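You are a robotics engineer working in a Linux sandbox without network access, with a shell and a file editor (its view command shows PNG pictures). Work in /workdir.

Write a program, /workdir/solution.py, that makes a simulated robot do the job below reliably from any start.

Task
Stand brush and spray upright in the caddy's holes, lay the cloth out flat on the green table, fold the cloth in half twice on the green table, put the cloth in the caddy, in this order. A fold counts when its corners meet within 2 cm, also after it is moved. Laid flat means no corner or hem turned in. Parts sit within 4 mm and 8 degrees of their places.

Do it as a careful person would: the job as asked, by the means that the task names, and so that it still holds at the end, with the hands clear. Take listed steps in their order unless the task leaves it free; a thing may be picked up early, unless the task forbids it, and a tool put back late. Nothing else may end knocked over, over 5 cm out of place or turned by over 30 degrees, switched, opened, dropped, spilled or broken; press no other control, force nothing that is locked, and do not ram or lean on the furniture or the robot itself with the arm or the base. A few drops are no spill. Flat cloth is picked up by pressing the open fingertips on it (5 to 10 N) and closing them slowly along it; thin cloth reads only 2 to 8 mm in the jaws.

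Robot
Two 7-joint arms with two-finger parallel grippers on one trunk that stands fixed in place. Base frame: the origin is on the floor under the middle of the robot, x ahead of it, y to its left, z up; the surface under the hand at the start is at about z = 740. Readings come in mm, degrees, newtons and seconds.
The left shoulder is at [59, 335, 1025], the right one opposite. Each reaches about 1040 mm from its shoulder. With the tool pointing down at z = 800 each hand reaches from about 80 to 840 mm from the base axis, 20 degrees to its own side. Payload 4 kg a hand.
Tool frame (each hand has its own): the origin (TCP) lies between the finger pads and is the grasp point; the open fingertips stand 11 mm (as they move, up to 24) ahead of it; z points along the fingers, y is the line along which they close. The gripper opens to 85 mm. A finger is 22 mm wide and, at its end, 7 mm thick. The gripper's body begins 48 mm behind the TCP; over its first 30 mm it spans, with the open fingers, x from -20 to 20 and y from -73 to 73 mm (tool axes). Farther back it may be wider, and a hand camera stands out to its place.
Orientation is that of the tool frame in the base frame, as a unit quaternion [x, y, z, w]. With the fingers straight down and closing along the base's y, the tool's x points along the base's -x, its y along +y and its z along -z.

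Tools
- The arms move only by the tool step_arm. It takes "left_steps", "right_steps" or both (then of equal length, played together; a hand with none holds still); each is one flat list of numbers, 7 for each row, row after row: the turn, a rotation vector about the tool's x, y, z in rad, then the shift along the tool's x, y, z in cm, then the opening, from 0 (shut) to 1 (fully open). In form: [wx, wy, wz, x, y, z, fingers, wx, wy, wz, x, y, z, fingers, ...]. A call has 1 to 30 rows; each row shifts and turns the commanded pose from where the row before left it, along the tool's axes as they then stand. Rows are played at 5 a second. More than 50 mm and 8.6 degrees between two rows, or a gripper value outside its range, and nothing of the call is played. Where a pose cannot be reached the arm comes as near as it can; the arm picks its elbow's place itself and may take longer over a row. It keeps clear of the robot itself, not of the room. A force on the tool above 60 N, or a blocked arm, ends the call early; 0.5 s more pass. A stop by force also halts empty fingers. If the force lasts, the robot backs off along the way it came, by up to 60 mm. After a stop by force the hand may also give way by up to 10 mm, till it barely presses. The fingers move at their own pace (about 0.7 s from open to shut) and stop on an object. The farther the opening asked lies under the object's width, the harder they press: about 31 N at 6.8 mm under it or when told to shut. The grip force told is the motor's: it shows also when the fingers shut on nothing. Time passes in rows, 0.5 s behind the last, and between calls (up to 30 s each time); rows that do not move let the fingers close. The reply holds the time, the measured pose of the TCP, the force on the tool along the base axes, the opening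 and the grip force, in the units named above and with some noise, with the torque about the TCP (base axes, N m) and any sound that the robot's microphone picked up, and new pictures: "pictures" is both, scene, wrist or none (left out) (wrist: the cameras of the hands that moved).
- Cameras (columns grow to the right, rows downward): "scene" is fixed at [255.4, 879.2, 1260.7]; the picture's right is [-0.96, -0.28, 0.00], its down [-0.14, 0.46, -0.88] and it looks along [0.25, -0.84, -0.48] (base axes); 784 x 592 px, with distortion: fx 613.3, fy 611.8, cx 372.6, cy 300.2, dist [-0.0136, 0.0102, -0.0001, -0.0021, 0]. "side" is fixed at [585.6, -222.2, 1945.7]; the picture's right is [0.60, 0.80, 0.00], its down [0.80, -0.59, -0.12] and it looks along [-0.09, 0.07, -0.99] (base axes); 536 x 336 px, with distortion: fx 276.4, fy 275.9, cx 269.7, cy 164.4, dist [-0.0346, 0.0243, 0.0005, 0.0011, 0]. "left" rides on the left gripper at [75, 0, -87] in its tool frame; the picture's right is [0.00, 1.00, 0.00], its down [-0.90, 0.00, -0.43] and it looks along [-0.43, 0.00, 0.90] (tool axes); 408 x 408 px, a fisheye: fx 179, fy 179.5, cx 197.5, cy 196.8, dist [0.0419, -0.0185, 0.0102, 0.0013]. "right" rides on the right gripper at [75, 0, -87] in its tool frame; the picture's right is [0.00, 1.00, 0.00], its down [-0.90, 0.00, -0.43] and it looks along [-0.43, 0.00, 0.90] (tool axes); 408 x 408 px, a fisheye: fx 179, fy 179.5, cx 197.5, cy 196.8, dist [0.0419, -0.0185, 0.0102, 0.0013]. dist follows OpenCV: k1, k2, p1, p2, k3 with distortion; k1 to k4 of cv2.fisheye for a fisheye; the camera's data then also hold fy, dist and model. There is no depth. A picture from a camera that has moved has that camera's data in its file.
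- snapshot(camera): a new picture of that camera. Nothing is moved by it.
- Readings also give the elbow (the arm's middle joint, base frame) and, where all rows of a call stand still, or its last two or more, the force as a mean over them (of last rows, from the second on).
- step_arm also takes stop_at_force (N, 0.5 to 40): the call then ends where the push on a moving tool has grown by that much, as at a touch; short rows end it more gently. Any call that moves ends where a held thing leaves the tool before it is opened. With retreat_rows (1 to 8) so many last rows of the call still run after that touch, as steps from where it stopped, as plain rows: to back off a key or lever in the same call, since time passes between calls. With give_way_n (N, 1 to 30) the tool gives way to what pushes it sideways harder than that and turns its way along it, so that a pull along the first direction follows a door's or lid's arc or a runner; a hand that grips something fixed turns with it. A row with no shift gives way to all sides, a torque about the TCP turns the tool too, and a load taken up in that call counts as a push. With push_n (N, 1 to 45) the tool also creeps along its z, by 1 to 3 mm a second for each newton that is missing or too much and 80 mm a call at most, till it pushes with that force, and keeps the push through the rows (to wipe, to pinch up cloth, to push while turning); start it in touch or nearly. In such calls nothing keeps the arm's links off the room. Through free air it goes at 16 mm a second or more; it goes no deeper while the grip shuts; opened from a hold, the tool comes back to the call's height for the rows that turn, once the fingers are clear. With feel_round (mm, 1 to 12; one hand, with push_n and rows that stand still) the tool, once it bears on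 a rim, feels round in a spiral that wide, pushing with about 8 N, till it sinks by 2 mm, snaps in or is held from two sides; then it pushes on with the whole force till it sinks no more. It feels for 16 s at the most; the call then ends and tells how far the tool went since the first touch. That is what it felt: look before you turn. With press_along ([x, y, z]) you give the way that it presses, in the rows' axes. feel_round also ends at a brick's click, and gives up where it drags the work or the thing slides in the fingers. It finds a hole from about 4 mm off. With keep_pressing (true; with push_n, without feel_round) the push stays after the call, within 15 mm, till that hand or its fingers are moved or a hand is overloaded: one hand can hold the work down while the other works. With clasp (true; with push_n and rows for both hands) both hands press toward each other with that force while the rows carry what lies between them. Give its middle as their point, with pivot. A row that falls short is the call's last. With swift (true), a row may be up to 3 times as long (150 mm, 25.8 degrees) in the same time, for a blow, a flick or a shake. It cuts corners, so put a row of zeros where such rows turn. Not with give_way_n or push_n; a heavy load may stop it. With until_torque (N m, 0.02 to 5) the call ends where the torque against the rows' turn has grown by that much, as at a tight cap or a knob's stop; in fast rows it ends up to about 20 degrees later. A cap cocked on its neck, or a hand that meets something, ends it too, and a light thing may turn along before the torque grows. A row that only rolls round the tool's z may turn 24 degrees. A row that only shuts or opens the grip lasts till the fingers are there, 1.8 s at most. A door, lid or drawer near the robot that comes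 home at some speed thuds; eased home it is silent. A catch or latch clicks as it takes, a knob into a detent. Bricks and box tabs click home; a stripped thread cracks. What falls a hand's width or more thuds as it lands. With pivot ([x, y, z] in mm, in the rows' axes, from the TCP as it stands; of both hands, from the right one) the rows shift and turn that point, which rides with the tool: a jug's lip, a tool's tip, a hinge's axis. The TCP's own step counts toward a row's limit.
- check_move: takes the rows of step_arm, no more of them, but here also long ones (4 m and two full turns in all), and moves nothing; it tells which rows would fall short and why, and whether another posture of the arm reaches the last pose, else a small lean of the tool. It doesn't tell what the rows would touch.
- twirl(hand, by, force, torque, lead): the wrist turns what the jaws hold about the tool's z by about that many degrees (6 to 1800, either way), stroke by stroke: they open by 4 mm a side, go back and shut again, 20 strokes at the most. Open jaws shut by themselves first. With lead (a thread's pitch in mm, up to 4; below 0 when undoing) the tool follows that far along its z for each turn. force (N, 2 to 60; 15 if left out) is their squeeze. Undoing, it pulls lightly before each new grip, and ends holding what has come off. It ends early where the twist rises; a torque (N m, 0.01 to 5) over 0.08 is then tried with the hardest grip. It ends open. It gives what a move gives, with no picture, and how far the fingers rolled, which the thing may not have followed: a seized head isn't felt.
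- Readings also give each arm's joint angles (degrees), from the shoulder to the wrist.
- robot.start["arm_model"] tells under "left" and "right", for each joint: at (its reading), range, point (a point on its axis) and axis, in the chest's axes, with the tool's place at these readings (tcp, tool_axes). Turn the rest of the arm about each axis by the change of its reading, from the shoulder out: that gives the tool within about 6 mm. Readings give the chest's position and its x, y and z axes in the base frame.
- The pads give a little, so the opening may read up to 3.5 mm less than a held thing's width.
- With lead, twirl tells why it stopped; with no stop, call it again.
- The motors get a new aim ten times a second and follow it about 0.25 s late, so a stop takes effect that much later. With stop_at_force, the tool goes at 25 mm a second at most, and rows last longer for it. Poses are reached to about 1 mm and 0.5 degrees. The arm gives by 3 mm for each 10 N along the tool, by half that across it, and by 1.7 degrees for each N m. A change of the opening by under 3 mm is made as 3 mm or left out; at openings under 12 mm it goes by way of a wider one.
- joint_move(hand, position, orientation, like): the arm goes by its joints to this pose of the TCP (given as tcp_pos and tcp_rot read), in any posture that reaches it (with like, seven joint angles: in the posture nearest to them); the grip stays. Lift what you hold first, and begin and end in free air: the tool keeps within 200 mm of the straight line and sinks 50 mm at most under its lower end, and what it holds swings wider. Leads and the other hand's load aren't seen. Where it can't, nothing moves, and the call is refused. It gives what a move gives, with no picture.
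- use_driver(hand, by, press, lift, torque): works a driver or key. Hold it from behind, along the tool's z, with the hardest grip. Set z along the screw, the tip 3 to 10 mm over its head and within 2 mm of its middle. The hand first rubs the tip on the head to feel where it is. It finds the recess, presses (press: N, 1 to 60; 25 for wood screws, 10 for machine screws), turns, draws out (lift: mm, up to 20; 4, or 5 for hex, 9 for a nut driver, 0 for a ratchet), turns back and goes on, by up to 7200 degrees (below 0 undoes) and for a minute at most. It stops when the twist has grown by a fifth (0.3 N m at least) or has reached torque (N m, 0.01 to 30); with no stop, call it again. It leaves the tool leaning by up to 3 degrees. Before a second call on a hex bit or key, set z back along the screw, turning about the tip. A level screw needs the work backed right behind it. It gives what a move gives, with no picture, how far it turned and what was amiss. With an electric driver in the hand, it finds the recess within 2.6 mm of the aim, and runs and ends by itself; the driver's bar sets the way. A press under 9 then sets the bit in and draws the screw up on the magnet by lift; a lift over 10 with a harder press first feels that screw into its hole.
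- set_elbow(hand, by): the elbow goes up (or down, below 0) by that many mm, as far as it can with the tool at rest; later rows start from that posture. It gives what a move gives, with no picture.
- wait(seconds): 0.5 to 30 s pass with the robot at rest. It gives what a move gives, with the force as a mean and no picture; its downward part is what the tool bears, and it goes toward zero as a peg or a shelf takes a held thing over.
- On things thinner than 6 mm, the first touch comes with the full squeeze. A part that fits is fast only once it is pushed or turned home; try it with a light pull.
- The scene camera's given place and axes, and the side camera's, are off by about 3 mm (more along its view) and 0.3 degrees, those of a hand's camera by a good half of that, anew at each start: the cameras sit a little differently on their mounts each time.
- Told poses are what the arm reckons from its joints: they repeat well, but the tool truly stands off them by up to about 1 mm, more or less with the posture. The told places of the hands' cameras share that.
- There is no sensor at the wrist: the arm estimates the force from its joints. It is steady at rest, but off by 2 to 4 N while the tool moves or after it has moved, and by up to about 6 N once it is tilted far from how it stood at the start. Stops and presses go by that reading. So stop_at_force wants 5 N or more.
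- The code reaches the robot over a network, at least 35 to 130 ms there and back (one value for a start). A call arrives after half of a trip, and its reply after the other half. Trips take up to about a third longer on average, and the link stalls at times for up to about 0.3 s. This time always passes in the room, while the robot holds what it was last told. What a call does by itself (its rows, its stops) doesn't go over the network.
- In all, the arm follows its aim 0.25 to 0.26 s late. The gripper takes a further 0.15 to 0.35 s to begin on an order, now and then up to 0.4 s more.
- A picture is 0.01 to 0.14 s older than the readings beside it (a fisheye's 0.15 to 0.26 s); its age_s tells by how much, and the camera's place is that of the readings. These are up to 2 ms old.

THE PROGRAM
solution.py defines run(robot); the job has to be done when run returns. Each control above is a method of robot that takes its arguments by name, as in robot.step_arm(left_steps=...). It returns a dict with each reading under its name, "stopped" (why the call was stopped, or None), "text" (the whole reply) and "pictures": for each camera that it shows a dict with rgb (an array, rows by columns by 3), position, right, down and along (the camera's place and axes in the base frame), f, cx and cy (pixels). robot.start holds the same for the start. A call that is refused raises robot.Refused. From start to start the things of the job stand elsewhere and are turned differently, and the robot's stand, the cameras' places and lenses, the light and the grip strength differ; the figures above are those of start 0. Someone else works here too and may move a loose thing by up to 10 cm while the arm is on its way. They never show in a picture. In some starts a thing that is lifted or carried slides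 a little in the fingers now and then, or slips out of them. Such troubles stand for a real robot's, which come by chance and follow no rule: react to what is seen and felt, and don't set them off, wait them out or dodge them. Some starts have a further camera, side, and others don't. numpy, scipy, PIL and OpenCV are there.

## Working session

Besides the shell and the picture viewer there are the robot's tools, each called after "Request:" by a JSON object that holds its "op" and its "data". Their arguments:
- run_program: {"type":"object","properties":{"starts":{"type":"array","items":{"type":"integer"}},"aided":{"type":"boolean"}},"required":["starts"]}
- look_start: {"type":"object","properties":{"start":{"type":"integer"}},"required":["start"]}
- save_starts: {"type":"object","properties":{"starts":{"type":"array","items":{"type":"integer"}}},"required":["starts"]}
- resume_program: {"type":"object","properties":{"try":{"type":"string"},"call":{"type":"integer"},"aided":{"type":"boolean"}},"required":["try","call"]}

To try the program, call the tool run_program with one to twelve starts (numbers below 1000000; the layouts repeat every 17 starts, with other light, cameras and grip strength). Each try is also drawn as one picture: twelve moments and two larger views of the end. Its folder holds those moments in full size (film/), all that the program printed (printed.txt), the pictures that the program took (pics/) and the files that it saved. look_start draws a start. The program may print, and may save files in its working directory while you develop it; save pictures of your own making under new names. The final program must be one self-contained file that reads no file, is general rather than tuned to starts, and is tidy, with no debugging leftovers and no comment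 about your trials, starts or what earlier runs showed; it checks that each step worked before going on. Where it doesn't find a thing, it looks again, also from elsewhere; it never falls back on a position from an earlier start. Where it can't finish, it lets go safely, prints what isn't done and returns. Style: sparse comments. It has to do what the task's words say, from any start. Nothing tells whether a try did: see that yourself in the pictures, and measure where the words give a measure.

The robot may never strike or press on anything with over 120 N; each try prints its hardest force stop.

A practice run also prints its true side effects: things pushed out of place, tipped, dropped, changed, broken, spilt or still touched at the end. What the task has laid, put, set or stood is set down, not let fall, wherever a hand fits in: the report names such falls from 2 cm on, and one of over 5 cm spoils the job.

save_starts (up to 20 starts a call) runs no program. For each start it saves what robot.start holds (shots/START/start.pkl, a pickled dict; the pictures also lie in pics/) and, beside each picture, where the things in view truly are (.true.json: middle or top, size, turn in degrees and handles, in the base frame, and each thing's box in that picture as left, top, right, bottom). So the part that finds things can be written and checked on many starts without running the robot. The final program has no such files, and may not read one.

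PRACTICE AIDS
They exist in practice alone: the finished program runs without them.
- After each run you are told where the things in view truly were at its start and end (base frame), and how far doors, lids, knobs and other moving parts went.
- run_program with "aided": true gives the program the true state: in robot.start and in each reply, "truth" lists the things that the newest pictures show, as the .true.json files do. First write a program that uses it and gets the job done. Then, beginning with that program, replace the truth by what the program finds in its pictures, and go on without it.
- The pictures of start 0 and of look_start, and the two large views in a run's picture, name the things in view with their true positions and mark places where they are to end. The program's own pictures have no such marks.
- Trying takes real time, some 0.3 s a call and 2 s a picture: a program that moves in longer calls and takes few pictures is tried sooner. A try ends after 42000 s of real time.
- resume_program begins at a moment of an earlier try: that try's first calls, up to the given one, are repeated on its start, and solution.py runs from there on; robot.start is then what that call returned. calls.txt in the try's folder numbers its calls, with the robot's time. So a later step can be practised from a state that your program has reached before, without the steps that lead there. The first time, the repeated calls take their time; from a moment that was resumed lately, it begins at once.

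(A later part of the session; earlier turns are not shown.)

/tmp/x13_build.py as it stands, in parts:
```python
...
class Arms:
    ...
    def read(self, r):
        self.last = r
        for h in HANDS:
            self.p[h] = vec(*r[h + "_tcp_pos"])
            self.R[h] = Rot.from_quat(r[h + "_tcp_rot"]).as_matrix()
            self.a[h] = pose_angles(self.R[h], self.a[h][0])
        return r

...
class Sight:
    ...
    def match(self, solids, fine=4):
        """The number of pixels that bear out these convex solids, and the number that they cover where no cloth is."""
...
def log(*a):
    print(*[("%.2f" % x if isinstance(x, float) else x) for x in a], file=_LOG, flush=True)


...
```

```bash
cd /workdir; cat b9.py; for d in runs/045_start*; do echo "$d"; grep -E "^== " $d/log.txt | grep -E "halve|quarter|stow|end|relay|wipe|first" | sed -E 's/real=[0-9]+//' | cut -c1-170; done
```

```text
import sys,re,glob,json,numpy as np
np.set_printoptions(precision=0,suppress=True,linewidth=220)
def C(l): return np.array(json.loads(re.search(r'\[\[.*?\]\]',l).group(0)),float)
for run in sys.argv[1:]:
  for f in sorted(glob.glob(f'/workdir/runs/{run}_start*/log.txt'),key=lambda f:int(f.split('start')[1].split('/')[0])):
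    k=f.split('start')[1].split('/')[0]; L=open(f).read().split('\n'); idx=None; last=''
    for i,l in enumerate(L):
        m=re.match(r'== (\d+) (\w+)',l)
        tag=m.group(2) if m else (re.match(r'\s+peek (\w+)',l) or [0,''])[1]
        if tag=='quarter':
            c=C(l); o=np.argsort(c[:,1]); r=o[:2]; lf=o[2:]
            # the ply partner of each right corner is its neighbour along the long hem
            idx=True; print(k,m.group(1),'strip R',(c[r[1]]-c[r[0]]),'L',(c[lf[1]]-c[lf[0]]))
        if idx and tag in('overhang','scooped','down','stow','in','end4','end','first'):
            c=C(l)
            if tag in('overhang','scooped') and last in('quarter','overhang') and c[lf[0],1]-c[r[0],1]>200:
                print('      ',tag.ljust(8),'R',*[(c[j]-[*c[r[0],:2],740]) for j in r],'L',*[(c[j]-[*c[r[0],:2],740]) for j in lf])
            elif tag in('down','stow','end4','end','first'):
                print('      ',tag.ljust(8),'R',*[(c[j]-[*c[r[0],:2],740]) for j in r],'L',*[(c[j]-[*c[r[0],:2],740]) for j in lf],'gap %.0f'%max(np.linalg.norm(a-b) for a in c for b in c), (m.group(1) if m else ''))
                if tag in('end4','end','first'): idx=None
        if m: last=tag
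runs/045_start100
== 03 first call=50 t=70.9  true [[466, 196, 741], [393, 218, 741], [302, 306, 741], [442, 239, 767]] top 802.0 open 0.18
== 10 wipe call=112 t=209.2  true [[545, -108, 750], [246, -80, 748], [297, 126, 742], [502, 191, 741]] top 765.0 open 0.8
== 11 wipe call=119 t=221.8  true [[559, -107, 749], [251, -79, 748], [297, 125, 742], [509, 196, 741]] top 761.0 open 0.81
== 12 relay1 call=126 t=233.1  true [[557, -110, 747], [246, -71, 745], [296, 125, 742], [506, 193, 741]] top 761.0 open 0.81
== 13 wipe call=137 t=260.1  true [[553, 199, 742], [552, -112, 741], [250, -98, 744], [261, 210, 743]] top 757.0 open 0.94
== 14 wipe call=144 t=272.8  true [[573, 202, 742], [555, -113, 741], [254, -94, 744], [262, 211, 743]] top 753.0 open 0.97
== 15 halve call=158 t=300.6  true [[578, 199, 742], [567, -117, 741], [257, -95, 743], [269, 209, 743]] top 747.0 open 0.97
== 16 quarter call=170 t=329.8  true [[288, 205, 741], [289, -113, 742], [284, -106, 744], [283, 204, 745]] top 752.0 open 0.51
== 18 stow call=192 t=368.5  true [[351, 166, 749], [352, 161, 741], [348, 168, 742], [347, 165, 743]] top 755.0 open 0.26
== 20 end4 call=217 t=414.1  true [[275, -198, 753], [269, -198, 745], [274, -196, 747], [272, -195, 748]] top 759.0 open 0.26
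runs/045_start103
== 03 first call=36 t=62.6  true [[580, 186, 743], [504, 200, 741], [405, 323, 741], [544, 233, 783]] top 793.0 open 0.16
== 09 first call=88 t=187.3  true [[532, -111, 741], [497, 195, 741], [496, 301, 741], [481, 136, 741]] top 774.0 open 0.31
== 18 first call=144 t=314.8  true [[351, -163, 746], [441, 59, 741], [348, 273, 752], [455, 41, 741]] top 775.0 open 0.47
== 27 first call=200 t=448.9  true [[335, -165, 747], [445, 42, 741], [346, 272, 742], [482, 55, 741]] top 765.0 open 0.49
== 36 first call=256 t=569.0  true [[348, -151, 741], [374, 34, 741], [355, 259, 741], [393, 23, 741]] top 770.0 open 0.34
== 45 end0 call=313 t=691.9  true [[329, -147, 744], [444, 36, 744], [341, 264, 744], [467, 47, 741]] top 773.0 open 0.4
runs/045_start104
== 03 first call=37 t=73.2  true [[593, 172, 742], [503, 159, 741], [396, 245, 741], [568, 209, 741]] top 789.0 open 0.18
== 07 wipe call=75 t=159.7  true [[245, -125, 745], [533, -126, 741], [535, 158, 741], [328, 3, 743]] top 778.0 open 0.7
== 08 relay1 call=82 t=171.4  true [[244, -124, 742], [535, -127, 741], [536, 158, 741], [326, 1, 743]] top 778.0 open 0.71
== 09 relay-1 call=94 t=209.4  true [[521, -154, 741], [535, 151, 741], [295, 186, 744], [270, -126, 741]] top 766.0 open 0.77
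== 10 wipe call=106 t=238.6  true [[588, -171, 744], [585, 144, 751], [332, 154, 749], [288, -149, 741]] top 759.0 open 0.87
== 11 wipe call=113 t=252.1  true [[585, -167, 743], [584, 146, 755], [284, 159, 742], [286, -157, 741]] top 755.0 open 0.97
== 12 wipe call=127 t=280.1  true [[585, -168, 742], [583, 145, 755], [284, 160, 742], [274, -158, 741]] top 755.0 open 0.98
== 13 halve call=134 t=293.1  true [[583, -166, 742], [583, 147, 755], [283, 161, 741], [273, -156, 741]] top 755.0 open 0.98
== 14 quarter call=147 t=325.8  true [[289, -163, 742], [291, 155, 741], [288, 159, 743], [286, -158, 742]] top 752.0 open 0.51
== 16 stow call=169 t=364.4  true [[352, 103, 742], [358, 117, 756], [352, 110, 745], [349, 107, 742]] top 761.0 open 0.26
== 18 end4 call=195 t=417.4  true [[272, -240, 746], [282, -256, 759], [276, -247, 750], [274, -240, 748]] top 769.0 open 0.25
runs/045_start89
== 03 first call=40 t=83.7  true [[551, 153, 741], [495, 221, 741], [380, 277, 741], [525, 204, 772]] top 815.0 open 0.19
== 08 relay1 call=87 t=190.2  true [[421, 139, 741], [712, 156, 745], [688, -150, 742], [459, -168, 747]] top 768.0 open 0.81
== 09 wipe call=99 t=224.6  true [[437, 162, 741], [734, 153, 742], [736, -156, 741], [436, -149, 747]] top 757.0 open 0.95
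== 10 halve call=113 t=253.9  true [[439, 162, 741], [750, 155, 744], [740, -159, 741], [437, -147, 747]] top 751.0 open 0.97
== 11 first call=128 t=286.2  true [[452, 159, 741], [462, 155, 741], [468, -162, 742], [453, -153, 750]] top 757.0 open 0.51
runs/045_start90
== 03 first call=40 t=73.7  true [[454, 98, 741], [362, 95, 741], [263, 104, 741], [406, 128, 770]] top 807.0 open 0.21
== 06 wipe call=68 t=131.5  true [[533, -132, 741], [534, 94, 741], [258, 74, 743], [269, -134, 741]] top 772.0 open 0.69
== 07 relay1 call=75 t=143.3  true [[534, -132, 741], [534, 94, 741], [257, 72, 742], [266, -134, 741]] top 774.0 open 0.69
== 08 relay-1 call=87 t=175.6  true [[299, -127, 741], [505, -152, 757], [515, 144, 741], [343, 183, 741]] top 765.0 open 0.71
== 09 wipe call=100 t=217.5  true [[292, -155, 741], [580, -165, 741], [589, 144, 754], [305, 158, 742]] top 755.0 open 0.92
== 10 wipe call=107 t=230.2  true [[271, -155, 741], [580, -168, 742], [587, 139, 755], [300, 158, 742]] top 755.0 open 0.96
== 11 halve call=121 t=257.6  true [[269, -157, 741], [577, -166, 742], [593, 140, 751], [288, 160, 741]] top 751.0 open 0.98
== 12 quarter call=133 t=294.0  true [[286, -161, 741], [285, -149, 741], [299, 163, 742], [291, 157, 741]] top 756.0 open 0.51
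== 14 stow call=157 t=339.7  true [[350, -4, 741], [350, 7, 741], [366, 11, 768], [349, 6, 746]] top 768.0 open 0.27
== 16 end4 call=180 t=379.8  true [[272, -345, 748], [283, -343, 745], [285, -367, 768], [282, -347, 752]] top 768.0 open 0.26
== 17 first call=181 t=379.8  true [[272, -345, 748], [283, -343, 745], [285, -367, 768], [282, -347, 752]] top 768.0 open 0.26
== 21 wipe call=218 t=460.6  true [[249, -151, 741], [245, 159, 741], [525, 98, 741], [559, -135, 743]] top 760.0 open 0.91
== 22 wipe call=225 t=471.9  true [[249, -156, 741], [245, 152, 741], [533, 93, 741], [564, -147, 744]] top 759.0 open 0.93
== 23 relay-1 call=232 t=483.1  true [[257, -166, 741], [246, 144, 741], [536, 91, 741], [570, -141, 744]] top 759.0 open 0.93
== 24 wipe call=243 t=508.9  true [[327, -154, 741], [330, 155, 744], [585, 152, 745], [584, -148, 744]] top 755.0 open 0.8
== 25 halve call=250 t=522.1  true [[274, -154, 741], [272, 159, 741], [585, 155, 746], [584, -148, 744]] top 752.0 open 0.99
== 26 quarter call=262 t=558.5  true [[282, -157, 743], [283, 159, 749], [289, 159, 741], [284, -150, 741]] top 750.0 open 0.51
== 28 stow call=284 t=597.2  true [[343, 11, 743], [347, 14, 747], [353, 15, 751], [345, 18, 741]] top 756.0 open 0.27
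== 30 end4 call=307 t=637.5  true [[272, -350, 747], [276, -356, 752], [277, -362, 758], [279, -351, 745]] top 763.0 open 0.26
runs/045_start92
== 03 first call=40 t=76.7  true [[577, 211, 741], [493, 225, 741], [390, 318, 741], [562, 260, 741]] top 791.0 open 0.18
== 08 wipe call=85 t=187.2  true [[312, 165, 745], [606, 141, 743], [611, -145, 741], [313, -142, 754]] top 767.0 open 0.88
== 09 wipe call=92 t=201.6  true [[317, 164, 745], [625, 145, 743], [612, -159, 741], [314, -142, 754]] top 754.0 open 0.97
== 10 halve call=106 t=227.8  true [[314, 164, 746], [627, 158, 742], [616, -155, 741], [317, -140, 754]] top 754.0 open 0.99
== 11 quarter call=118 t=254.3  true [[338, 157, 746], [340, 157, 741], [341, -158, 743], [349, -150, 756]] top 756.0 open 0.5
== 13 stow call=139 t=294.8  true [[351, 117, 754], [353, 119, 757], [355, 109, 742], [359, 115, 754]] top 757.0 open 0.25
== 15 end4 call=163 t=341.9  true [[327, -250, 758], [330, -252, 758], [322, -248, 747], [325, -252, 757]] top 760.0 open 0.26
== 16 first call=164 t=341.9  true [[327, -250, 758], [330, -252, 758], [322, -248, 747], [325, -252, 757]] top 760.0 open 0.26
== 20 relay1 call=204 t=429.9  true [[583, -141, 751], [595, 157, 746], [288, 132, 744], [369, -129, 746]] top 765.0 open 0.84
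== 21 wipe call=215 t=459.4  true [[311, -148, 752], [589, -167, 741], [625, 147, 742], [323, 162, 741]] top 758.0 open 0.95
== 22 wipe call=222 t=472.6  true [[320, -151, 753], [619, -172, 741], [636, 144, 742], [337, 154, 741]] top 758.0 open 0.97
== 23 wipe call=229 t=485.8  true [[327, -148, 753], [623, -173, 741], [650, 141, 745], [342, 156, 741]] top 753.0 open 0.97
== 24 halve call=236 t=498.7  true [[333, -152, 753], [632, -176, 741], [655, 139, 745], [349, 152, 741]] top 753.0 open 0.97
== 25 first call=248 t=526.1  true [[341, -157, 754], [338, -154, 741], [346, 163, 741], [345, 153, 743]] top 764.0 open 0.49
== 28 end0 call=279 t=604.3  true [[270, 40, 863], [224, 54, 707], [244, 74, 825], [237, 75, 1106]] top 1126.0 open 0.12
runs/045_start93
== 03 first call=38 t=66.5  true [[518, 209, 742], [454, 243, 741], [328, 385, 741], [485, 253, 759]] top 790.0 open 0.22
== 10 wipe call=97 t=197.7  true [[242, 147, 749], [541, 157, 745], [570, -139, 741], [272, -167, 741]] top 766.0 open 0.89
== 11 wipe call=111 t=226.1  true [[248, 148, 749], [551, 163, 752], [587, -140, 741], [276, -164, 741]] top 752.0 open 0.97
== 12 halve call=118 t=238.8  true [[250, 149, 747], [564, 166, 742], [587, -142, 741], [276, -163, 741]] top 748.0 open 0.98
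== 13 quarter call=130 t=275.7  true [[280, 163, 745], [287, 158, 741], [285, -156, 741], [281, -152, 743]] top 755.0 open 0.5
== 15 stow call=152 t=315.9  true [[347, 101, 745], [350, 112, 750], [355, 104, 741], [351, 108, 743]] top 758.0 open 0.27
== 17 end4 call=177 t=361.2  true [[270, -245, 750], [279, -252, 755], [275, -246, 745], [276, -248, 747]] top 758.0 open 0.26
== 18 first call=178 t=361.2  true [[270, -245, 750], [279, -252, 755], [275, -246, 745], [276, -248, 747]] top 758.0 open 0.26
== 21 wipe call=206 t=426.2  true [[277, 183, 741], [240, -126, 753], [517, -164, 744], [541, 145, 741]] top 768.0 open 0.85
== 22 wipe call=213 t=439.0  true [[277, 182, 741], [240, -125, 753], [534, -167, 749], [590, 143, 741]] top 762.0 open 0.96
== 23 halve call=220 t=451.8  true [[282, 177, 741], [242, -128, 751], [551, -171, 744], [592, 142, 741]] top 751.0 open 0.97
== 24 quarter call=232 t=488.6  true [[280, 159, 742], [280, -154, 754], [286, -160, 741], [283, 157, 741]] top 754.0 open 0.5
== 26 stow call=254 t=532.9  true [[345, 110, 754], [345, 110, 749], [351, 105, 741], [347, 114, 754]] top 755.0 open 0.27
== 28 end4 call=279 t=579.1  true [[270, -246, 757], [270, -245, 753], [268, -247, 745], [275, -249, 758]] top 758.0 open 0.26
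runs/045_start94
== 03 first call=36 t=60.4  true [[492, 69, 743], [455, 155, 741], [356, 226, 745], [345, 202, 741]] top 802.0 open 0.22
== 06 relay-1 call=67 t=139.0  true [[292, -181, 742], [506, -148, 756], [526, 120, 761], [245, 119, 741]] top 787.0 open 0.73
== 07 wipe call=78 t=163.4  true [[300, -156, 749], [577, -176, 741], [589, 127, 763], [313, 146, 741]] top 766.0 open 0.86
== 08 wipe call=85 t=176.4  true [[265, -153, 745], [578, -177, 741], [589, 124, 763], [304, 153, 741]] top 763.0 open 0.95
== 09 halve call=99 t=204.0  true [[265, -153, 745], [578, -177, 741], [593, 131, 757], [287, 155, 741]] top 757.0 open 0.97
== 10 quarter call=111 t=230.4  true [[281, -154, 750], [284, -153, 741], [287, 164, 741], [281, 158, 741]] top 755.0 open 0.5
== 12 stow call=133 t=268.4  true [[347, 107, 750], [350, 108, 741], [358, 115, 766], [348, 113, 756]] top 766.0 open 0.26
== 14 stow call=157 t=314.3  true [[358, 422, 743], [362, 419, 737], [369, 417, 762], [365, 424, 751]] top 762.0 open 0.27
== 16 end4 call=183 t=365.4  true [[424, -243, 751], [422, -247, 745], [420, -261, 767], [425, -255, 757]] top 767.0 open 0.25
== 17 first call=184 t=365.4  true [[424, -243, 751], [422, -247, 745], [420, -261, 767], [425, -255, 757]] top 767.0 open 0.25
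== 20 first call=213 t=437.9  true [[446, 163, 741], [425, 153, 747], [516, -99, 742], [528, -113, 741]] top 786.0 open 0.33
== 25 relay1 call=261 t=552.6  true [[320, 55, 745], [543, 151, 744], [518, -137, 741], [244, -124, 747]] top 766.0 open 0.77
== 26 relay-1 call=273 t=589.5  true [[305, 183, 741], [539, 150, 741], [538, -158, 741], [273, -130, 747]] top 766.0 open 0.77
== 27 end0 call=285 t=618.4  true [[282, 158, 741], [575, 163, 741], [589, -149, 741], [285, -155, 741]] top 754.0 open 0.96
runs/045_start96
== 03 first call=45 t=84.0  true [[616, 194, 743], [528, 211, 741], [440, 223, 745], [588, 198, 758]] top 811.0 open 0.19
== 06 wipe call=74 t=151.6  true [[670, -147, 741], [374, -159, 746], [343, 144, 742], [647, 160, 743]] top 755.0 open 0.93
== 07 wipe call=81 t=164.8  true [[687, -148, 741], [376, -159, 746], [350, 138, 741], [656, 162, 743]] top 750.0 open 0.96
== 08 wipe call=95 t=191.8  true [[689, -150, 741], [378, -174, 747], [348, 135, 742], [656, 159, 743]] top 750.0 open 0.98
== 09 halve call=102 t=203.4  true [[692, -155, 741], [378, -175, 746], [351, 131, 742], [661, 157, 742]] top 747.0 open 0.98
== 10 quarter call=114 t=229.0  true [[381, -158, 743], [380, -152, 748], [380, 159, 743], [381, 157, 742]] top 752.0 open 0.51
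== 12 stow call=135 t=264.7  true [[355, 56, 743], [354, 61, 743], [354, 60, 748], [353, 64, 751]] top 766.0 open 0.25
== 14 end4 call=158 t=306.3  true [[377, -284, 747], [381, -284, 750], [376, -290, 755], [380, -292, 758]] top 766.0 open 0.25
== 15 first call=159 t=306.3  true [[377, -284, 747], [381, -284, 750], [376, -290, 755], [380, -292, 758]] top 766.0 open 0.25
== 22 first call=208 t=411.2  true [[523, -108, 763], [465, -30, 743], [456, 8, 742], [435, -95, 741]] top 797.0 open 0.24
== 25 first call=236 t=477.3  true [[516, -138, 754], [626, 135, 748], [643, -131, 741], [343, -123, 741]] top 778.0 open 0.5
== 28 wipe call=264 t=544.9  true [[626, -137, 758], [644, 155, 741], [383, 183, 749], [344, -125, 747]] top 765.0 open 0.84
== 29 wipe call=271 t=559.2  true [[647, -145, 758], [696, 150, 741], [388, 184, 750], [349, -120, 747]] top 758.0 open 0.95
== 30 halve call=278 t=572.4  true [[657, -155, 756], [699, 151, 741], [394, 180, 750], [351, -122, 747]] top 756.0 open 0.95
== 31 quarter call=290 t=603.2  true [[381, -154, 741], [384, 160, 741], [383, 158, 751], [381, -155, 755]] top 762.0 open 0.49
== 33 stow call=311 t=639.6  true [[352, 58, 741], [355, 61, 753], [353, 60, 748], [351, 57, 746]] top 759.0 open 0.27
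== 35 end4 call=334 t=682.9  true [[377, -292, 745], [378, -301, 757], [377, -297, 752], [374, -292, 750]] top 765.0 open 0.26
runs/045_start97
runs/045_start98
== 03 first call=38 t=70.2  true [[577, 162, 741], [493, 193, 741], [431, 148, 741], [575, 160, 743]] top 803.0 open 0.18
== 09 wipe call=93 t=192.2  true [[300, -135, 741], [393, -27, 746], [571, 150, 741], [600, -152, 743]] top 780.0 open 0.69
== 10 wipe call=100 t=204.0  true [[299, -136, 741], [391, -29, 746], [571, 150, 741], [601, -152, 743]] top 780.0 open 0.69
== 11 relay1 call=107 t=215.9  true [[304, -137, 741], [393, -29, 746], [626, 166, 742], [607, -147, 743]] top 759.0 open 0.79
== 12 wipe call=118 t=251.5  true [[588, -152, 741], [321, -145, 743], [322, 163, 741], [596, 146, 741]] top 761.0 open 0.82
== 13 wipe call=125 t=264.4  true [[634, -154, 741], [321, -144, 743], [326, 160, 741], [624, 154, 743]] top 754.0 open 0.94
== 14 wipe call=132 t=277.1  true [[634, -157, 741], [326, -143, 743], [330, 161, 741], [640, 155, 743]] top 752.0 open 0.97
== 15 wipe call=139 t=287.5  true [[630, -153, 741], [325, -141, 743], [329, 170, 741], [640, 158, 744]] top 750.0 open 0.97
== 16 wipe call=153 t=314.6  true [[637, -158, 741], [326, -140, 743], [336, 166, 741], [643, 155, 743]] top 751.0 open 0.97
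== 17 halve call=160 t=327.1  true [[643, -154, 741], [336, -138, 743], [340, 166, 741], [650, 158, 743]] top 751.0 open 0.96
== 18 quarter call=172 t=359.0  true [[343, -160, 741], [340, -155, 741], [337, 158, 743], [339, 155, 741]] top 752.0 open 0.51
== 20 stow call=193 t=393.0  true [[353, 54, 741], [350, 60, 742], [348, 60, 745], [350, 65, 750]] top 764.0 open 0.25
== 22 end4 call=217 t=438.0  true [[320, -294, 745], [325, -293, 746], [323, -295, 750], [328, -300, 754]] top 767.0 open 0.25
runs/045_start99
== 03 first call=38 t=66.2  true [[446, 123, 741], [355, 143, 741], [292, 143, 749], [425, 87, 741]] top 794.0 open 0.21
== 09 wipe call=95 t=194.2  true [[519, -140, 742], [295, -91, 741], [239, 147, 741], [544, 152, 741]] top 787.0 open 0.81
== 10 wipe call=102 t=207.7  true [[545, -160, 741], [298, -92, 741], [250, 145, 741], [556, 141, 741]] top 760.0 open 0.85
== 11 wipe call=109 t=219.6  true [[544, -158, 741], [297, -92, 741], [249, 146, 741], [556, 142, 741]] top 761.0 open 0.86
== 12 wipe call=116 t=233.0  true [[550, -157, 741], [307, -90, 741], [248, 144, 741], [556, 138, 741]] top 758.0 open 0.84
== 13 first call=123 t=246.5  true [[543, -159, 741], [306, -87, 741], [241, 144, 741], [549, 139, 741]] top 759.0 open 0.83
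== 16 wipe call=152 t=312.6  true [[534, -148, 741], [305, -98, 741], [237, 149, 741], [526, 162, 741]] top 773.0 open 0.83
== 17 wipe call=159 t=326.4  true [[581, -159, 741], [307, -100, 741], [254, 146, 741], [550, 155, 742]] top 751.0 open 0.92
== 18 relay1 call=166 t=338.2  true [[575, -155, 741], [307, -100, 741], [247, 142, 741], [551, 157, 742]] top 754.0 open 0.91
== 19 wipe call=179 t=377.9  true [[237, -155, 741], [264, 138, 749], [528, 151, 743], [523, -155, 741]] top 764.0 open 0.87
== 20 wipe call=186 t=391.2  true [[238, -147, 741], [267, 140, 749], [569, 152, 742], [530, -155, 741]] top 756.0 open 0.92
== 21 wipe call=193 t=404.3  true [[242, -151, 741], [270, 141, 749], [570, 152, 742], [551, -162, 741]] top 755.0 open 0.95
== 22 halve call=207 t=430.5  true [[241, -164, 741], [266, 139, 752], [563, 148, 742], [553, -163, 741]] top 752.0 open 0.96
== 23 quarter call=219 t=461.1  true [[277, -162, 741], [283, 141, 754], [279, 162, 742], [278, -154, 741]] top 754.0 open 0.5
== 25 stow call=241 t=510.3  true [[346, 56, 741], [357, 86, 745], [352, 73, 759], [347, 65, 741]] top 761.0 open 0.27
== 27 end4 call=265 t=559.0  true [[270, -295, 745], [300, -305, 749], [288, -303, 762], [278, -295, 746]] top 766.0 open 0.26
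```

```bash
cd /workdir; ls runs/045_start103/*.png | head -50; grep -E "^==|taut|tip \[|area|pinched" runs/045_start103/log.txt | cut -c1-260 | head -70; cat mont.py
```

```text
runs/045_start103/03_first.png
runs/045_start103/04_hang.png
runs/045_start103/05_hang.png
runs/045_start103/06_tent.png
runs/045_start103/07_hang.png
runs/045_start103/08_tent.png
runs/045_start103/09_first.png
runs/045_start103/10_hang.png
runs/045_start103/11_tent.png
runs/045_start103/12_hang.png
runs/045_start103/13_tent.png
runs/045_start103/14_hang.png
runs/045_start103/15_tent.png
runs/045_start103/16_hang.png
runs/045_start103/17_tent.png
runs/045_start103/18_first.png
runs/045_start103/19_hang.png
runs/045_start103/20_tent.png
runs/045_start103/21_hang.png
runs/045_start103/22_tent.png
runs/045_start103/23_hang.png
runs/045_start103/24_tent.png
runs/045_start103/25_hang.png
runs/045_start103/26_tent.png
runs/045_start103/27_first.png
runs/045_start103/28_hang.png
runs/045_start103/29_tent.png
runs/045_start103/30_hang.png
runs/045_start103/31_tent.png
runs/045_start103/32_hang.png
runs/045_start103/33_tent.png
runs/045_start103/34_hang.png
runs/045_start103/35_tent.png
runs/045_start103/36_first.png
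runs/045_start103/37_hang.png
runs/045_start103/38_tent.png
runs/045_start103/39_hang.png
runs/045_start103/40_tent.png
runs/045_start103/41_hang.png
runs/045_start103/42_tent.png
runs/045_start103/43_hang.png
runs/045_start103/44_tent.png
runs/045_start103/45_end0.png
runs/045_start103/film.png
== 01 brush call=7 t=11.7 real=33 true [[580, 186, 743], [504, 200, 741], [405, 323, 741], [544, 233, 783]] top 793.0 open 0.16
== 02 spray call=20 t=33.4 real=103 true [[580, 186, 743], [504, 200, 741], [405, 323, 741], [544, 233, 783]] top 793.0 open 0.16
   stage? area 0.150 stray 18.2 skew 2.1 whole True [ 59.5 100.1 201.3 211.4] gaps [ 67.  71.  77. 158. 171. 222.] open 0.16
== 03 first call=36 t=62.6 real=189 true [[580, 186, 743], [504, 200, 741], [405, 323, 741], [544, 233, 783]] top 793.0 open 0.16
     area 0.166 whole True [[583.2 188.7] a84 r[45, 69] b3.8 w0.52] [[457.3 358.5] a95 r[57, 69] b1.3 w0.83] [[408.5 324.6] a83 r[29, 57] b3.5 w0.26]
   pinched 2.9:44
== 04 hang call=49 t=92.7 real=537 true [[582, 4, 965], [503, 82, 1002], [482, 104, 1239], [564, 30, 1177]] top 1289.0 open 0.09
   tip [582.7   6.8 964.5]
== 05 hang call=56 t=110.2 real=736 true [[515, 0, 1271], [555, 28, 997], [520, 57, 883], [513, 60, 1039]] top 1299.0 open 0.1
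   tip [520.4  56.3 882.6]
   taut 359.20 of 365.07
== 06 tent call=63 t=128.9 real=968 true [[336, -151, 741], [392, 138, 754], [348, 262, 759], [415, 103, 741]] top 789.0 open 0.35
     area 0.385 whole False [[ 339.2 -149.9] a93 r[25, 41] b1.6 w0.24] [[486.3  91.2] a107 r[149, 181] b1.3 w0.28] [[ 305.6 -118.8] a97 r[49, 49] b3.4 w0.51]
== 07 hang call=68 t=137.7 real=1070 true [[475, 61, 902], [459, 55, 1053], [517, 97, 1270], [538, 75, 1031]] top 1303.0 open 0.08
   tip [475.   56.7 901.9]
   taut 341.81 of 346.64
== 08 tent call=75 t=155.8 real=1267 true [[355, -135, 741], [386, 124, 741], [332, 251, 741], [418, 42, 741]] top 784.0 open 0.35
     area 0.382 whole False [[472.8 145.5] a102 r[61, 25] b1.6 w0.15] [[334.5 253. ] a101 r[25, 141] b2.2 w0.18]
   pinched 2.9:41
   taut 269.31 of 275.00
   stage? area 0.299 stray 67.1 skew 4.8 whole True [ 23.2  29.4 405.9 417.2] gaps [ 61. 106. 166. 252. 308. 414.] open 0.31
== 09 first call=88 t=187.3 real=1627 true [[532, -111, 741], [497, 195, 741], [496, 301, 741], [481, 136, 741]] top 774.0 open 0.31
     area 0.329 whole True [[499.3 301.8] a99 r[25, 101] b2.0 w0.21]
   pinched 4.3:12
== 10 hang call=97 t=211.3 real=1841 true [[496, 43, 900], [485, 111, 1034], [526, 125, 1255], [506, 51, 1002]] top 1268.0 open 0.09
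   tip [495.4  44.6 901.1]
   taut 339.44 of 345.55
== 11 tent call=104 t=230.0 real=2077 true [[340, -135, 741], [442, 61, 741], [348, 287, 741], [462, 32, 741]] top 791.0 open 0.44
     area 0.500 whole False [[349.  291.4] a87 r[25, 241] b4.8 w0.19] [[325.3 277.9] a101 r[37, 25] b3.6 w0.12]
== 12 hang call=109 t=238.8 real=2215 true [[522, 11, 1247], [498, 26, 1054], [438, 69, 915], [516, 20, 1063]] top 1301.0 open 0.08
   tip [436.8  66.7 913.6]
   taut 339.41 of 344.35
== 13 tent call=116 t=258.9 real=2616 true [[341, -169, 747], [439, 41, 741], [344, 251, 763], [454, 22, 741]] top 780.0 open 0.45
     area 0.497 whole False
== 14 hang call=121 t=267.8 real=2750 true [[458, 71, 910], [507, 45, 1057], [517, 99, 1272], [516, 52, 1038]] top 1296.0 open 0.1
   tip [459.3  74.2 911. ]
   taut 335.62 of 341.55
== 15 tent call=128 t=284.0 real=3063 true [[344, -133, 745], [426, 42, 741], [344, 266, 752], [448, 26, 741]] top 794.0 open 0.43
     area 0.491 whole False
== 16 hang call=133 t=292.9 real=3215 true [[523, 13, 1252], [512, 66, 1056], [467, 96, 911], [511, 40, 1059]] top 1299.0 open 0.08
   tip [468.1  90.4 910.3]
   taut 340.60 of 345.64
== 17 tent call=140 t=308.8 real=3461 true [[351, -163, 746], [441, 59, 741], [344, 251, 766], [455, 41, 741]] top 786.0 open 0.44
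     area 0.480 whole False
   stage? area 0.451 stray 135.8 skew 0.0 whole True [ 18.1  18.5 432.  432. ] gaps [ 23. 229. 234. 240. 256. 436.] open 0.47
== 18 first call=144 t=314.8 real=3501 true [[351, -163, 746], [441, 59, 741], [348, 273, 752], [455, 41, 741]] top 775.0 open 0.47
     area 0.497 whole True
   pinched 3.5:11
== 19 hang call=153 t=347.6 real=3911 true [[485, 54, 905], [503, 41, 1066], [522, 125, 1276], [514, 51, 1041]] top 1279.0 open 0.09
   tip [485.9  51.7 905.3]
   taut 337.54 of 342.89
== 20 tent call=160 t=365.2 real=4127 true [[345, -139, 749], [418, 51, 741], [339, 282, 758], [442, 31, 741]] top 799.0 open 0.45
     area 0.521 whole False
== 21 hang call=165 t=374.0 real=4229 true [[520, 9, 1257], [487, 27, 1072], [441, 48, 921], [504, 19, 1075]] top 1307.0 open 0.09
   tip [445.1  55.9 921.4]
   taut 328.91 of 333.88
== 22 tent call=172 t=392.7 real=4442 true [[419, -133, 741], [448, 7, 741], [344, 246, 751], [472, 35, 741]] top 777.0 open 0.43
     area 0.476 whole False
== 23 hang call=177 t=401.6 real=4537 true [[466, 96, 887], [518, 38, 995], [518, 95, 1261], [521, 57, 1039]] top 1291.0 open 0.1
   tip [470.4 101.6 890. ]
   taut 356.20 of 360.66
== 24 tent call=184 t=417.4 real=4718 true [[346, -146, 747], [445, 14, 741], [349, 264, 742], [483, 41, 741]] top 792.0 open 0.46
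     area 0.521 whole False
== 25 hang call=189 t=427.1 real=4828 true [[521, 8, 1256], [485, 27, 1064], [440, 60, 920], [515, 32, 1059]] top 1302.0 open 0.09
   tip [438.   59.7 920.4]
   taut 332.18 of 336.70
== 26 tent call=196 t=442.8 real=4989 true [[335, -165, 747], [445, 42, 741], [345, 246, 756], [482, 55, 741]] top 790.0 open 0.46
     area 0.506 whole False
   stage? area 0.480 stray 122.9 skew 28.8 whole True [ 30.8  85.5 402.5 435.1] gaps [ 39. 234. 250. 256. 265. 437.] open 0.49
== 27 first call=200 t=448.9 real=5012 true [[335, -165, 747], [445, 42, 741], [346, 272, 742], [482, 55, 741]] top 765.0 open 0.49
import sys,glob
from PIL import Image, ImageDraw
# usage: mont.py out cols cellheight files...
out,cols,H=sys.argv[1],int(sys.argv[2]),int(sys.argv[3])
fs=sys.argv[4:]
ims=[]
for f in fs:
    im=Image.open(f).convert('RGB'); im=im.resize((int(im.width*H/im.height),H),Image.BICUBIC)
    ImageDraw.Draw(im).text((3,3),'/'.join(f.split('/')[-2:]).replace('.png',''),fill=(255,0,0)); ims.append(im)
rows=[ims[i:i+cols] for i in range(0,len(ims),cols)]
W=Image.new('RGB',(max(sum(i.width for i in r) for r in rows),H*len(rows)))
for j,r in enumerate(rows):
    x=0
    for im in r: W.paste(im,(x,j*H)); x+=im.width
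W.save(out); print(W.size)
```

```bash
cd /workdir; d=runs/045_start103; python3 mont.py /tmp/m.png 4 400 $d/06_tent.png $d/08_tent.png $d/09_first.png $d/11_tent.png $d/13_tent.png $d/17_tent.png $d/18_first.png $d/24_tent.png
```

```text
(2092, 800)
```

View /tmp/m.png

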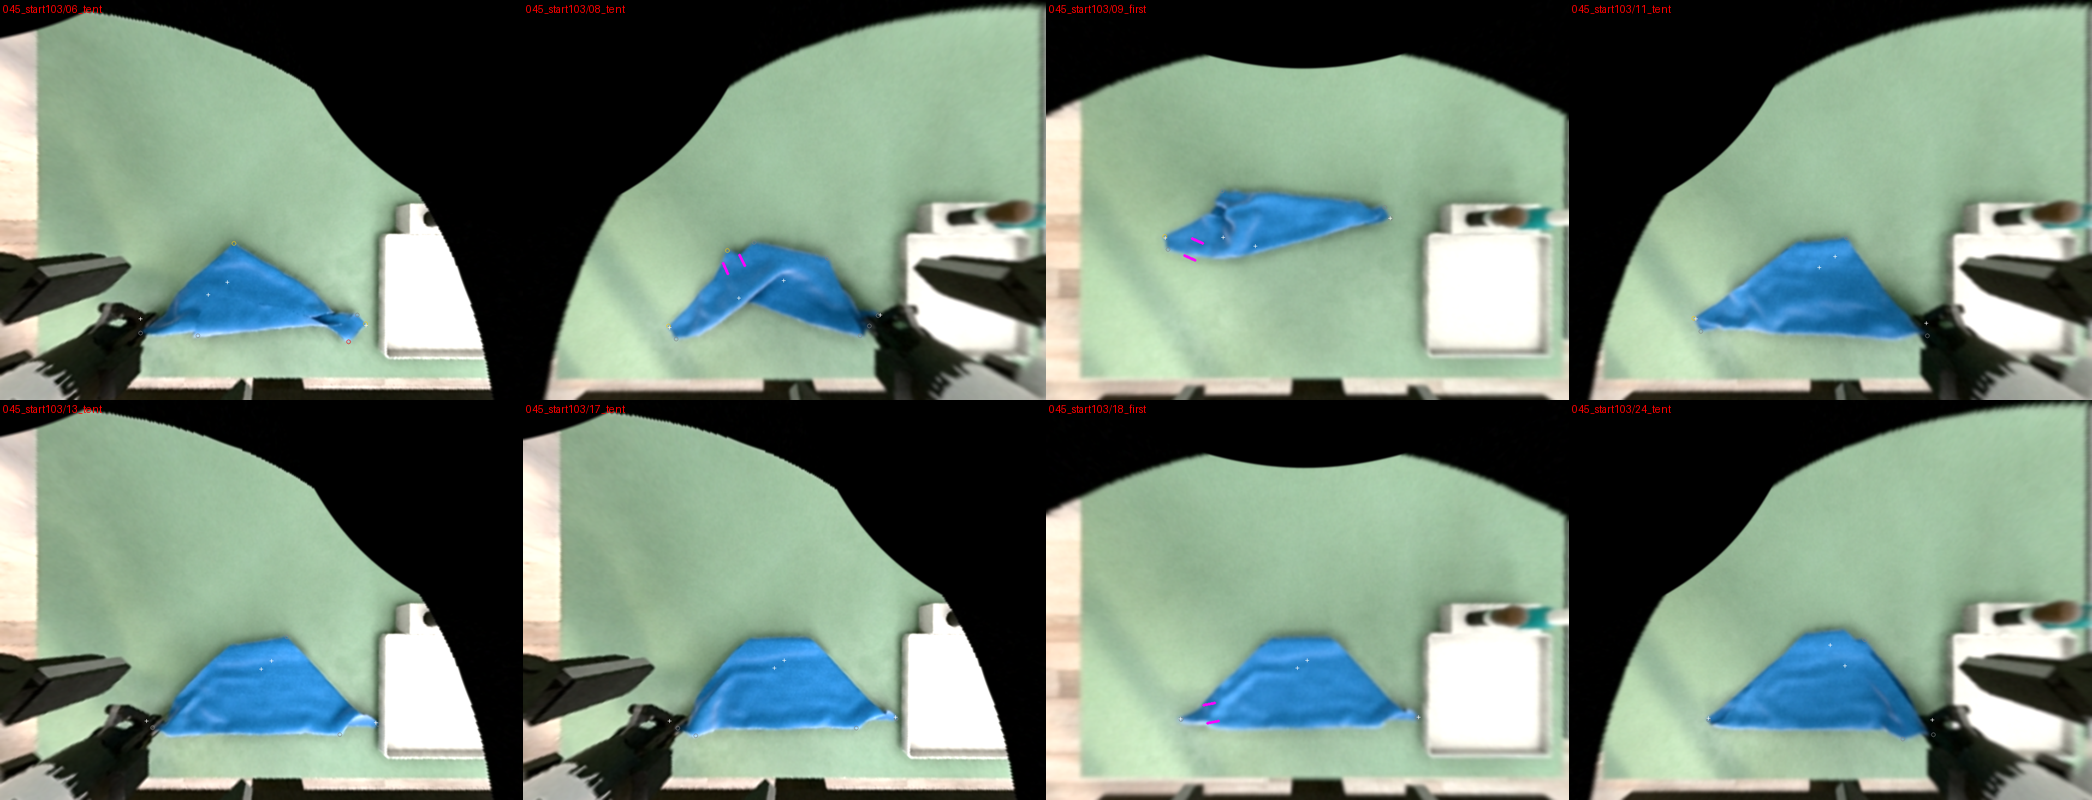

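```bash
cd /workdir; cat > /tmp/tent.py <<'E'
import re,glob,json,numpy as np
tot=0
for f in sorted(glob.glob('/workdir/runs/0[34]*_start*/log.txt')):
    L=open(f).read().split('\n'); seq=[]
    for i,l in enumerate(L):
        m=re.match(r'== (\d+) (\w+[-\d]*)',l)
        if not m: continue
        tag=m.group(2)
        if tag=='tent':
            j=i+1; ok=False
            while j<len(L) and not L[j].startswith('=='):
                ok|='pinched' in L[j]; j+=1
            op=''
            for l2 in L[i+1:j]:
                m2=re.search(r'stage\? area ([\d.]+)',l2)
                if m2: op=m2.group(1)[:4]; break
            seq.append('T'+op if ok else 't')
        elif tag=='first': seq.append('| F')
        elif tag.startswith('relay'): seq.append('r'+tag[5:])
        elif tag=='wipe': seq.append('w')
        elif tag=='hang': seq.append('h')
        elif tag in('halve','quarter','stow'): seq.append(tag[0].upper()+'@%d'%float(re.search(r't=([\d.]+)',l).group(1)))
    if any(s[0] in 'tT' for s in seq): print(f.split('/')[-2],' '.join(seq))
E
python3 /tmp/tent.py
```

```text
030_start53 | F h h T0.48 | F h h T0.78 w w w w w w w w w
030_start54 | F h h T0.91 w w w w w w w w w w r1 w w w w w
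030_start55 | F h h h T0.39 | F h h h T0.69 r-1 w
030_start56 | F h h T0.87 w | F h T0.91 w w w w w w w w w w
030_start57 | F h h t h T0.26 | F h h t h t h t | F h T0.84
030_start58 | F h h T0.86 w H@168 w w w H@208 w H@228 H@236 w H@254 H@262 H@269 w H@290 H@297 H@305 H@313 H@320 H@328 H@335
030_start59 | F h T0.23 | F h h T0.84 w w w w w w w w w H@310
030_start60 | F h h T0.75 w w w w w w H@222 Q@254 S@283
030_start61 | F h T0.94 w w H@165 | F h T0.78 w w w w w w w
030_start62 | F h T0.82 r1 w w w w w w w w w r-1 w w w
030_start63 | F h h T0.82 w w w w w w w H@283 Q@311
030_start64 | F h h h h T0.86 w | F h T0.74 r1 w w
031_start65 | F h h T0.79 w w w w H@213 Q@250 | F h h h h
031_start66 | F h h h T0.27 | F h T0.76 w w r1 w w w w w H@373 Q@402
031_start67 | F h T0.90 w w H@187 Q@218 Q@243 Q@269 | F h T0.36 | F h T0.45
031_start68 | F h h T0.64 w w w w w w | F h T0.86 w w r-1 w w r1
031_start69 | F h T0.88 w w w w r1 w w w w H@258 Q@286 Q@307
031_start70 | F h h T0.79 w r1 w w H@304 Q@339 Q@371
031_start71 | F h h T h T0.85 w w w w w w w | F h t h t h t h t
031_start72 | F h h T0.85 w w w w w r-1 w w r1 r-1 w w H@416 Q@451
031_start73 | F h T0.81 w r-1 w w w r1 w w H@271 Q@295 | F h T0.68
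031_start74 | F h h h h T0.77 w w w w w r1 w w w H@353 Q@390
031_start75 | F h h h T0.84 w w r1 w w w w H@284 Q@312 Q@336
031_start76 | F h T0.88 w w w H@203 Q@231
037_start77 | F h t h t h T0.81 w w w w w H@263 Q@293 Q@315 Q@320 | F h h T0.80 w r1 w w w w r1 w w w w w w w H@654 Q@687 S@730
037_start78 | F h h t h T0.85 w w w r-1 w w H@284 | F h h h h | F h h t h T0.79 r1 r1 w w H@642 Q@670 Q@705 S@747
037_start79 | F h T h t h t h T0.77 w w w | F h t h t h t h T0.71 w w w w w w w w w H@566 Q@601 S@640 S@686 S@719 S@761
037_start80 | F h h T0.76 r-1 w H@207 Q@239 | F h h h h | F h T0.73 w w w | F h T0.90 w w H@582 Q@616 S@653
037_start81 | F h h | F h h h T0.65 w w w w r1 w w r1 w w w w H@457 Q@487 | F h h T0.91 w w H@615
037_start82 | F h T0.36 | F h t h t h t h t | F h t h T0.82 r-1 w w H@422 Q@452 | F h T0.78 w r1 w w H@616 Q@642 S@678
037_start83 | F h h T0.80 w w w w w w w H@251 Q@283 | F h h h h T0.85 w r-1 w r1 w | F h t h t h T0.79
037_start84 | F h h h h t | F h t h T0.89 w w H@298 Q@332 Q@359 | F h h h h T0.80 w r1 w w H@580 | F h T0.75
037_start85 | F h t h t h t h T0.46 | F h T0.68 w w r1 w r-1 w w w w H@453 Q@490 Q@512 Q@516 | F h h h h T0.80
037_start86 | F h T0.95 w H@167 Q@193 Q@214 | F h h h h | F h h h t h t | F h t h t h t h t | F h T0.83
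037_start87 | F h T0.82 w w w w w w w w w H@271 Q@296 | F | F h h h h T0.52 | F h T0.71 r-1 w w w w w H@607 Q@637 Q@667 Q@671
037_start88 | F h h T h t h T0.82 w w w r1 w w H@336 Q@379 Q@415 | F h T0.76 w w r1 w w H@600 Q@634
045_start100 | F h h h h h T0.79 w w r1 w w H@300 Q@329 S@368
045_start103 | F h h t h T0.29 | F h t h t h t h t | F h t h t h t h t | F h t h t h t h t | F h t h t h t h t
045_start104 | F h h T0.67 w r1 r-1 w w w H@293 Q@325 S@364
045_start89 | F h h h T0.80 r1 w H@253 | F h h h h
045_start90 | F h T0.67 w r1 r-1 w w H@257 Q@294 S@339 | F h h T0.90 w w r-1 w H@522 Q@558 S@597
045_start92 | F h h h T0.85 w w H@227 Q@254 S@294 | F h h T0.82 r1 w w w H@498 | F h T0.15
045_start93 | F h T h t h T0.87 w w H@238 Q@275 S@315 | F h T0.83 w w H@451 Q@488 S@532
045_start94 | F h T0.71 r-1 w w H@204 Q@230 S@268 S@314 | F h T0.31 | F h h h T0.76 r1 r-1
045_start96 | F h T0.92 w w w H@203 Q@229 S@264 | F h h h h h h | F h T0.48 | F h T0.83 w w H@572 Q@603 S@639
045_start98 | F h h h h T0.65 w w r1 w w w w w H@327 Q@359 S@393
045_start99 | F h h T h T0.82 w w w w | F h T0.83 w w r1 w w w H@430 Q@461 S@510
```

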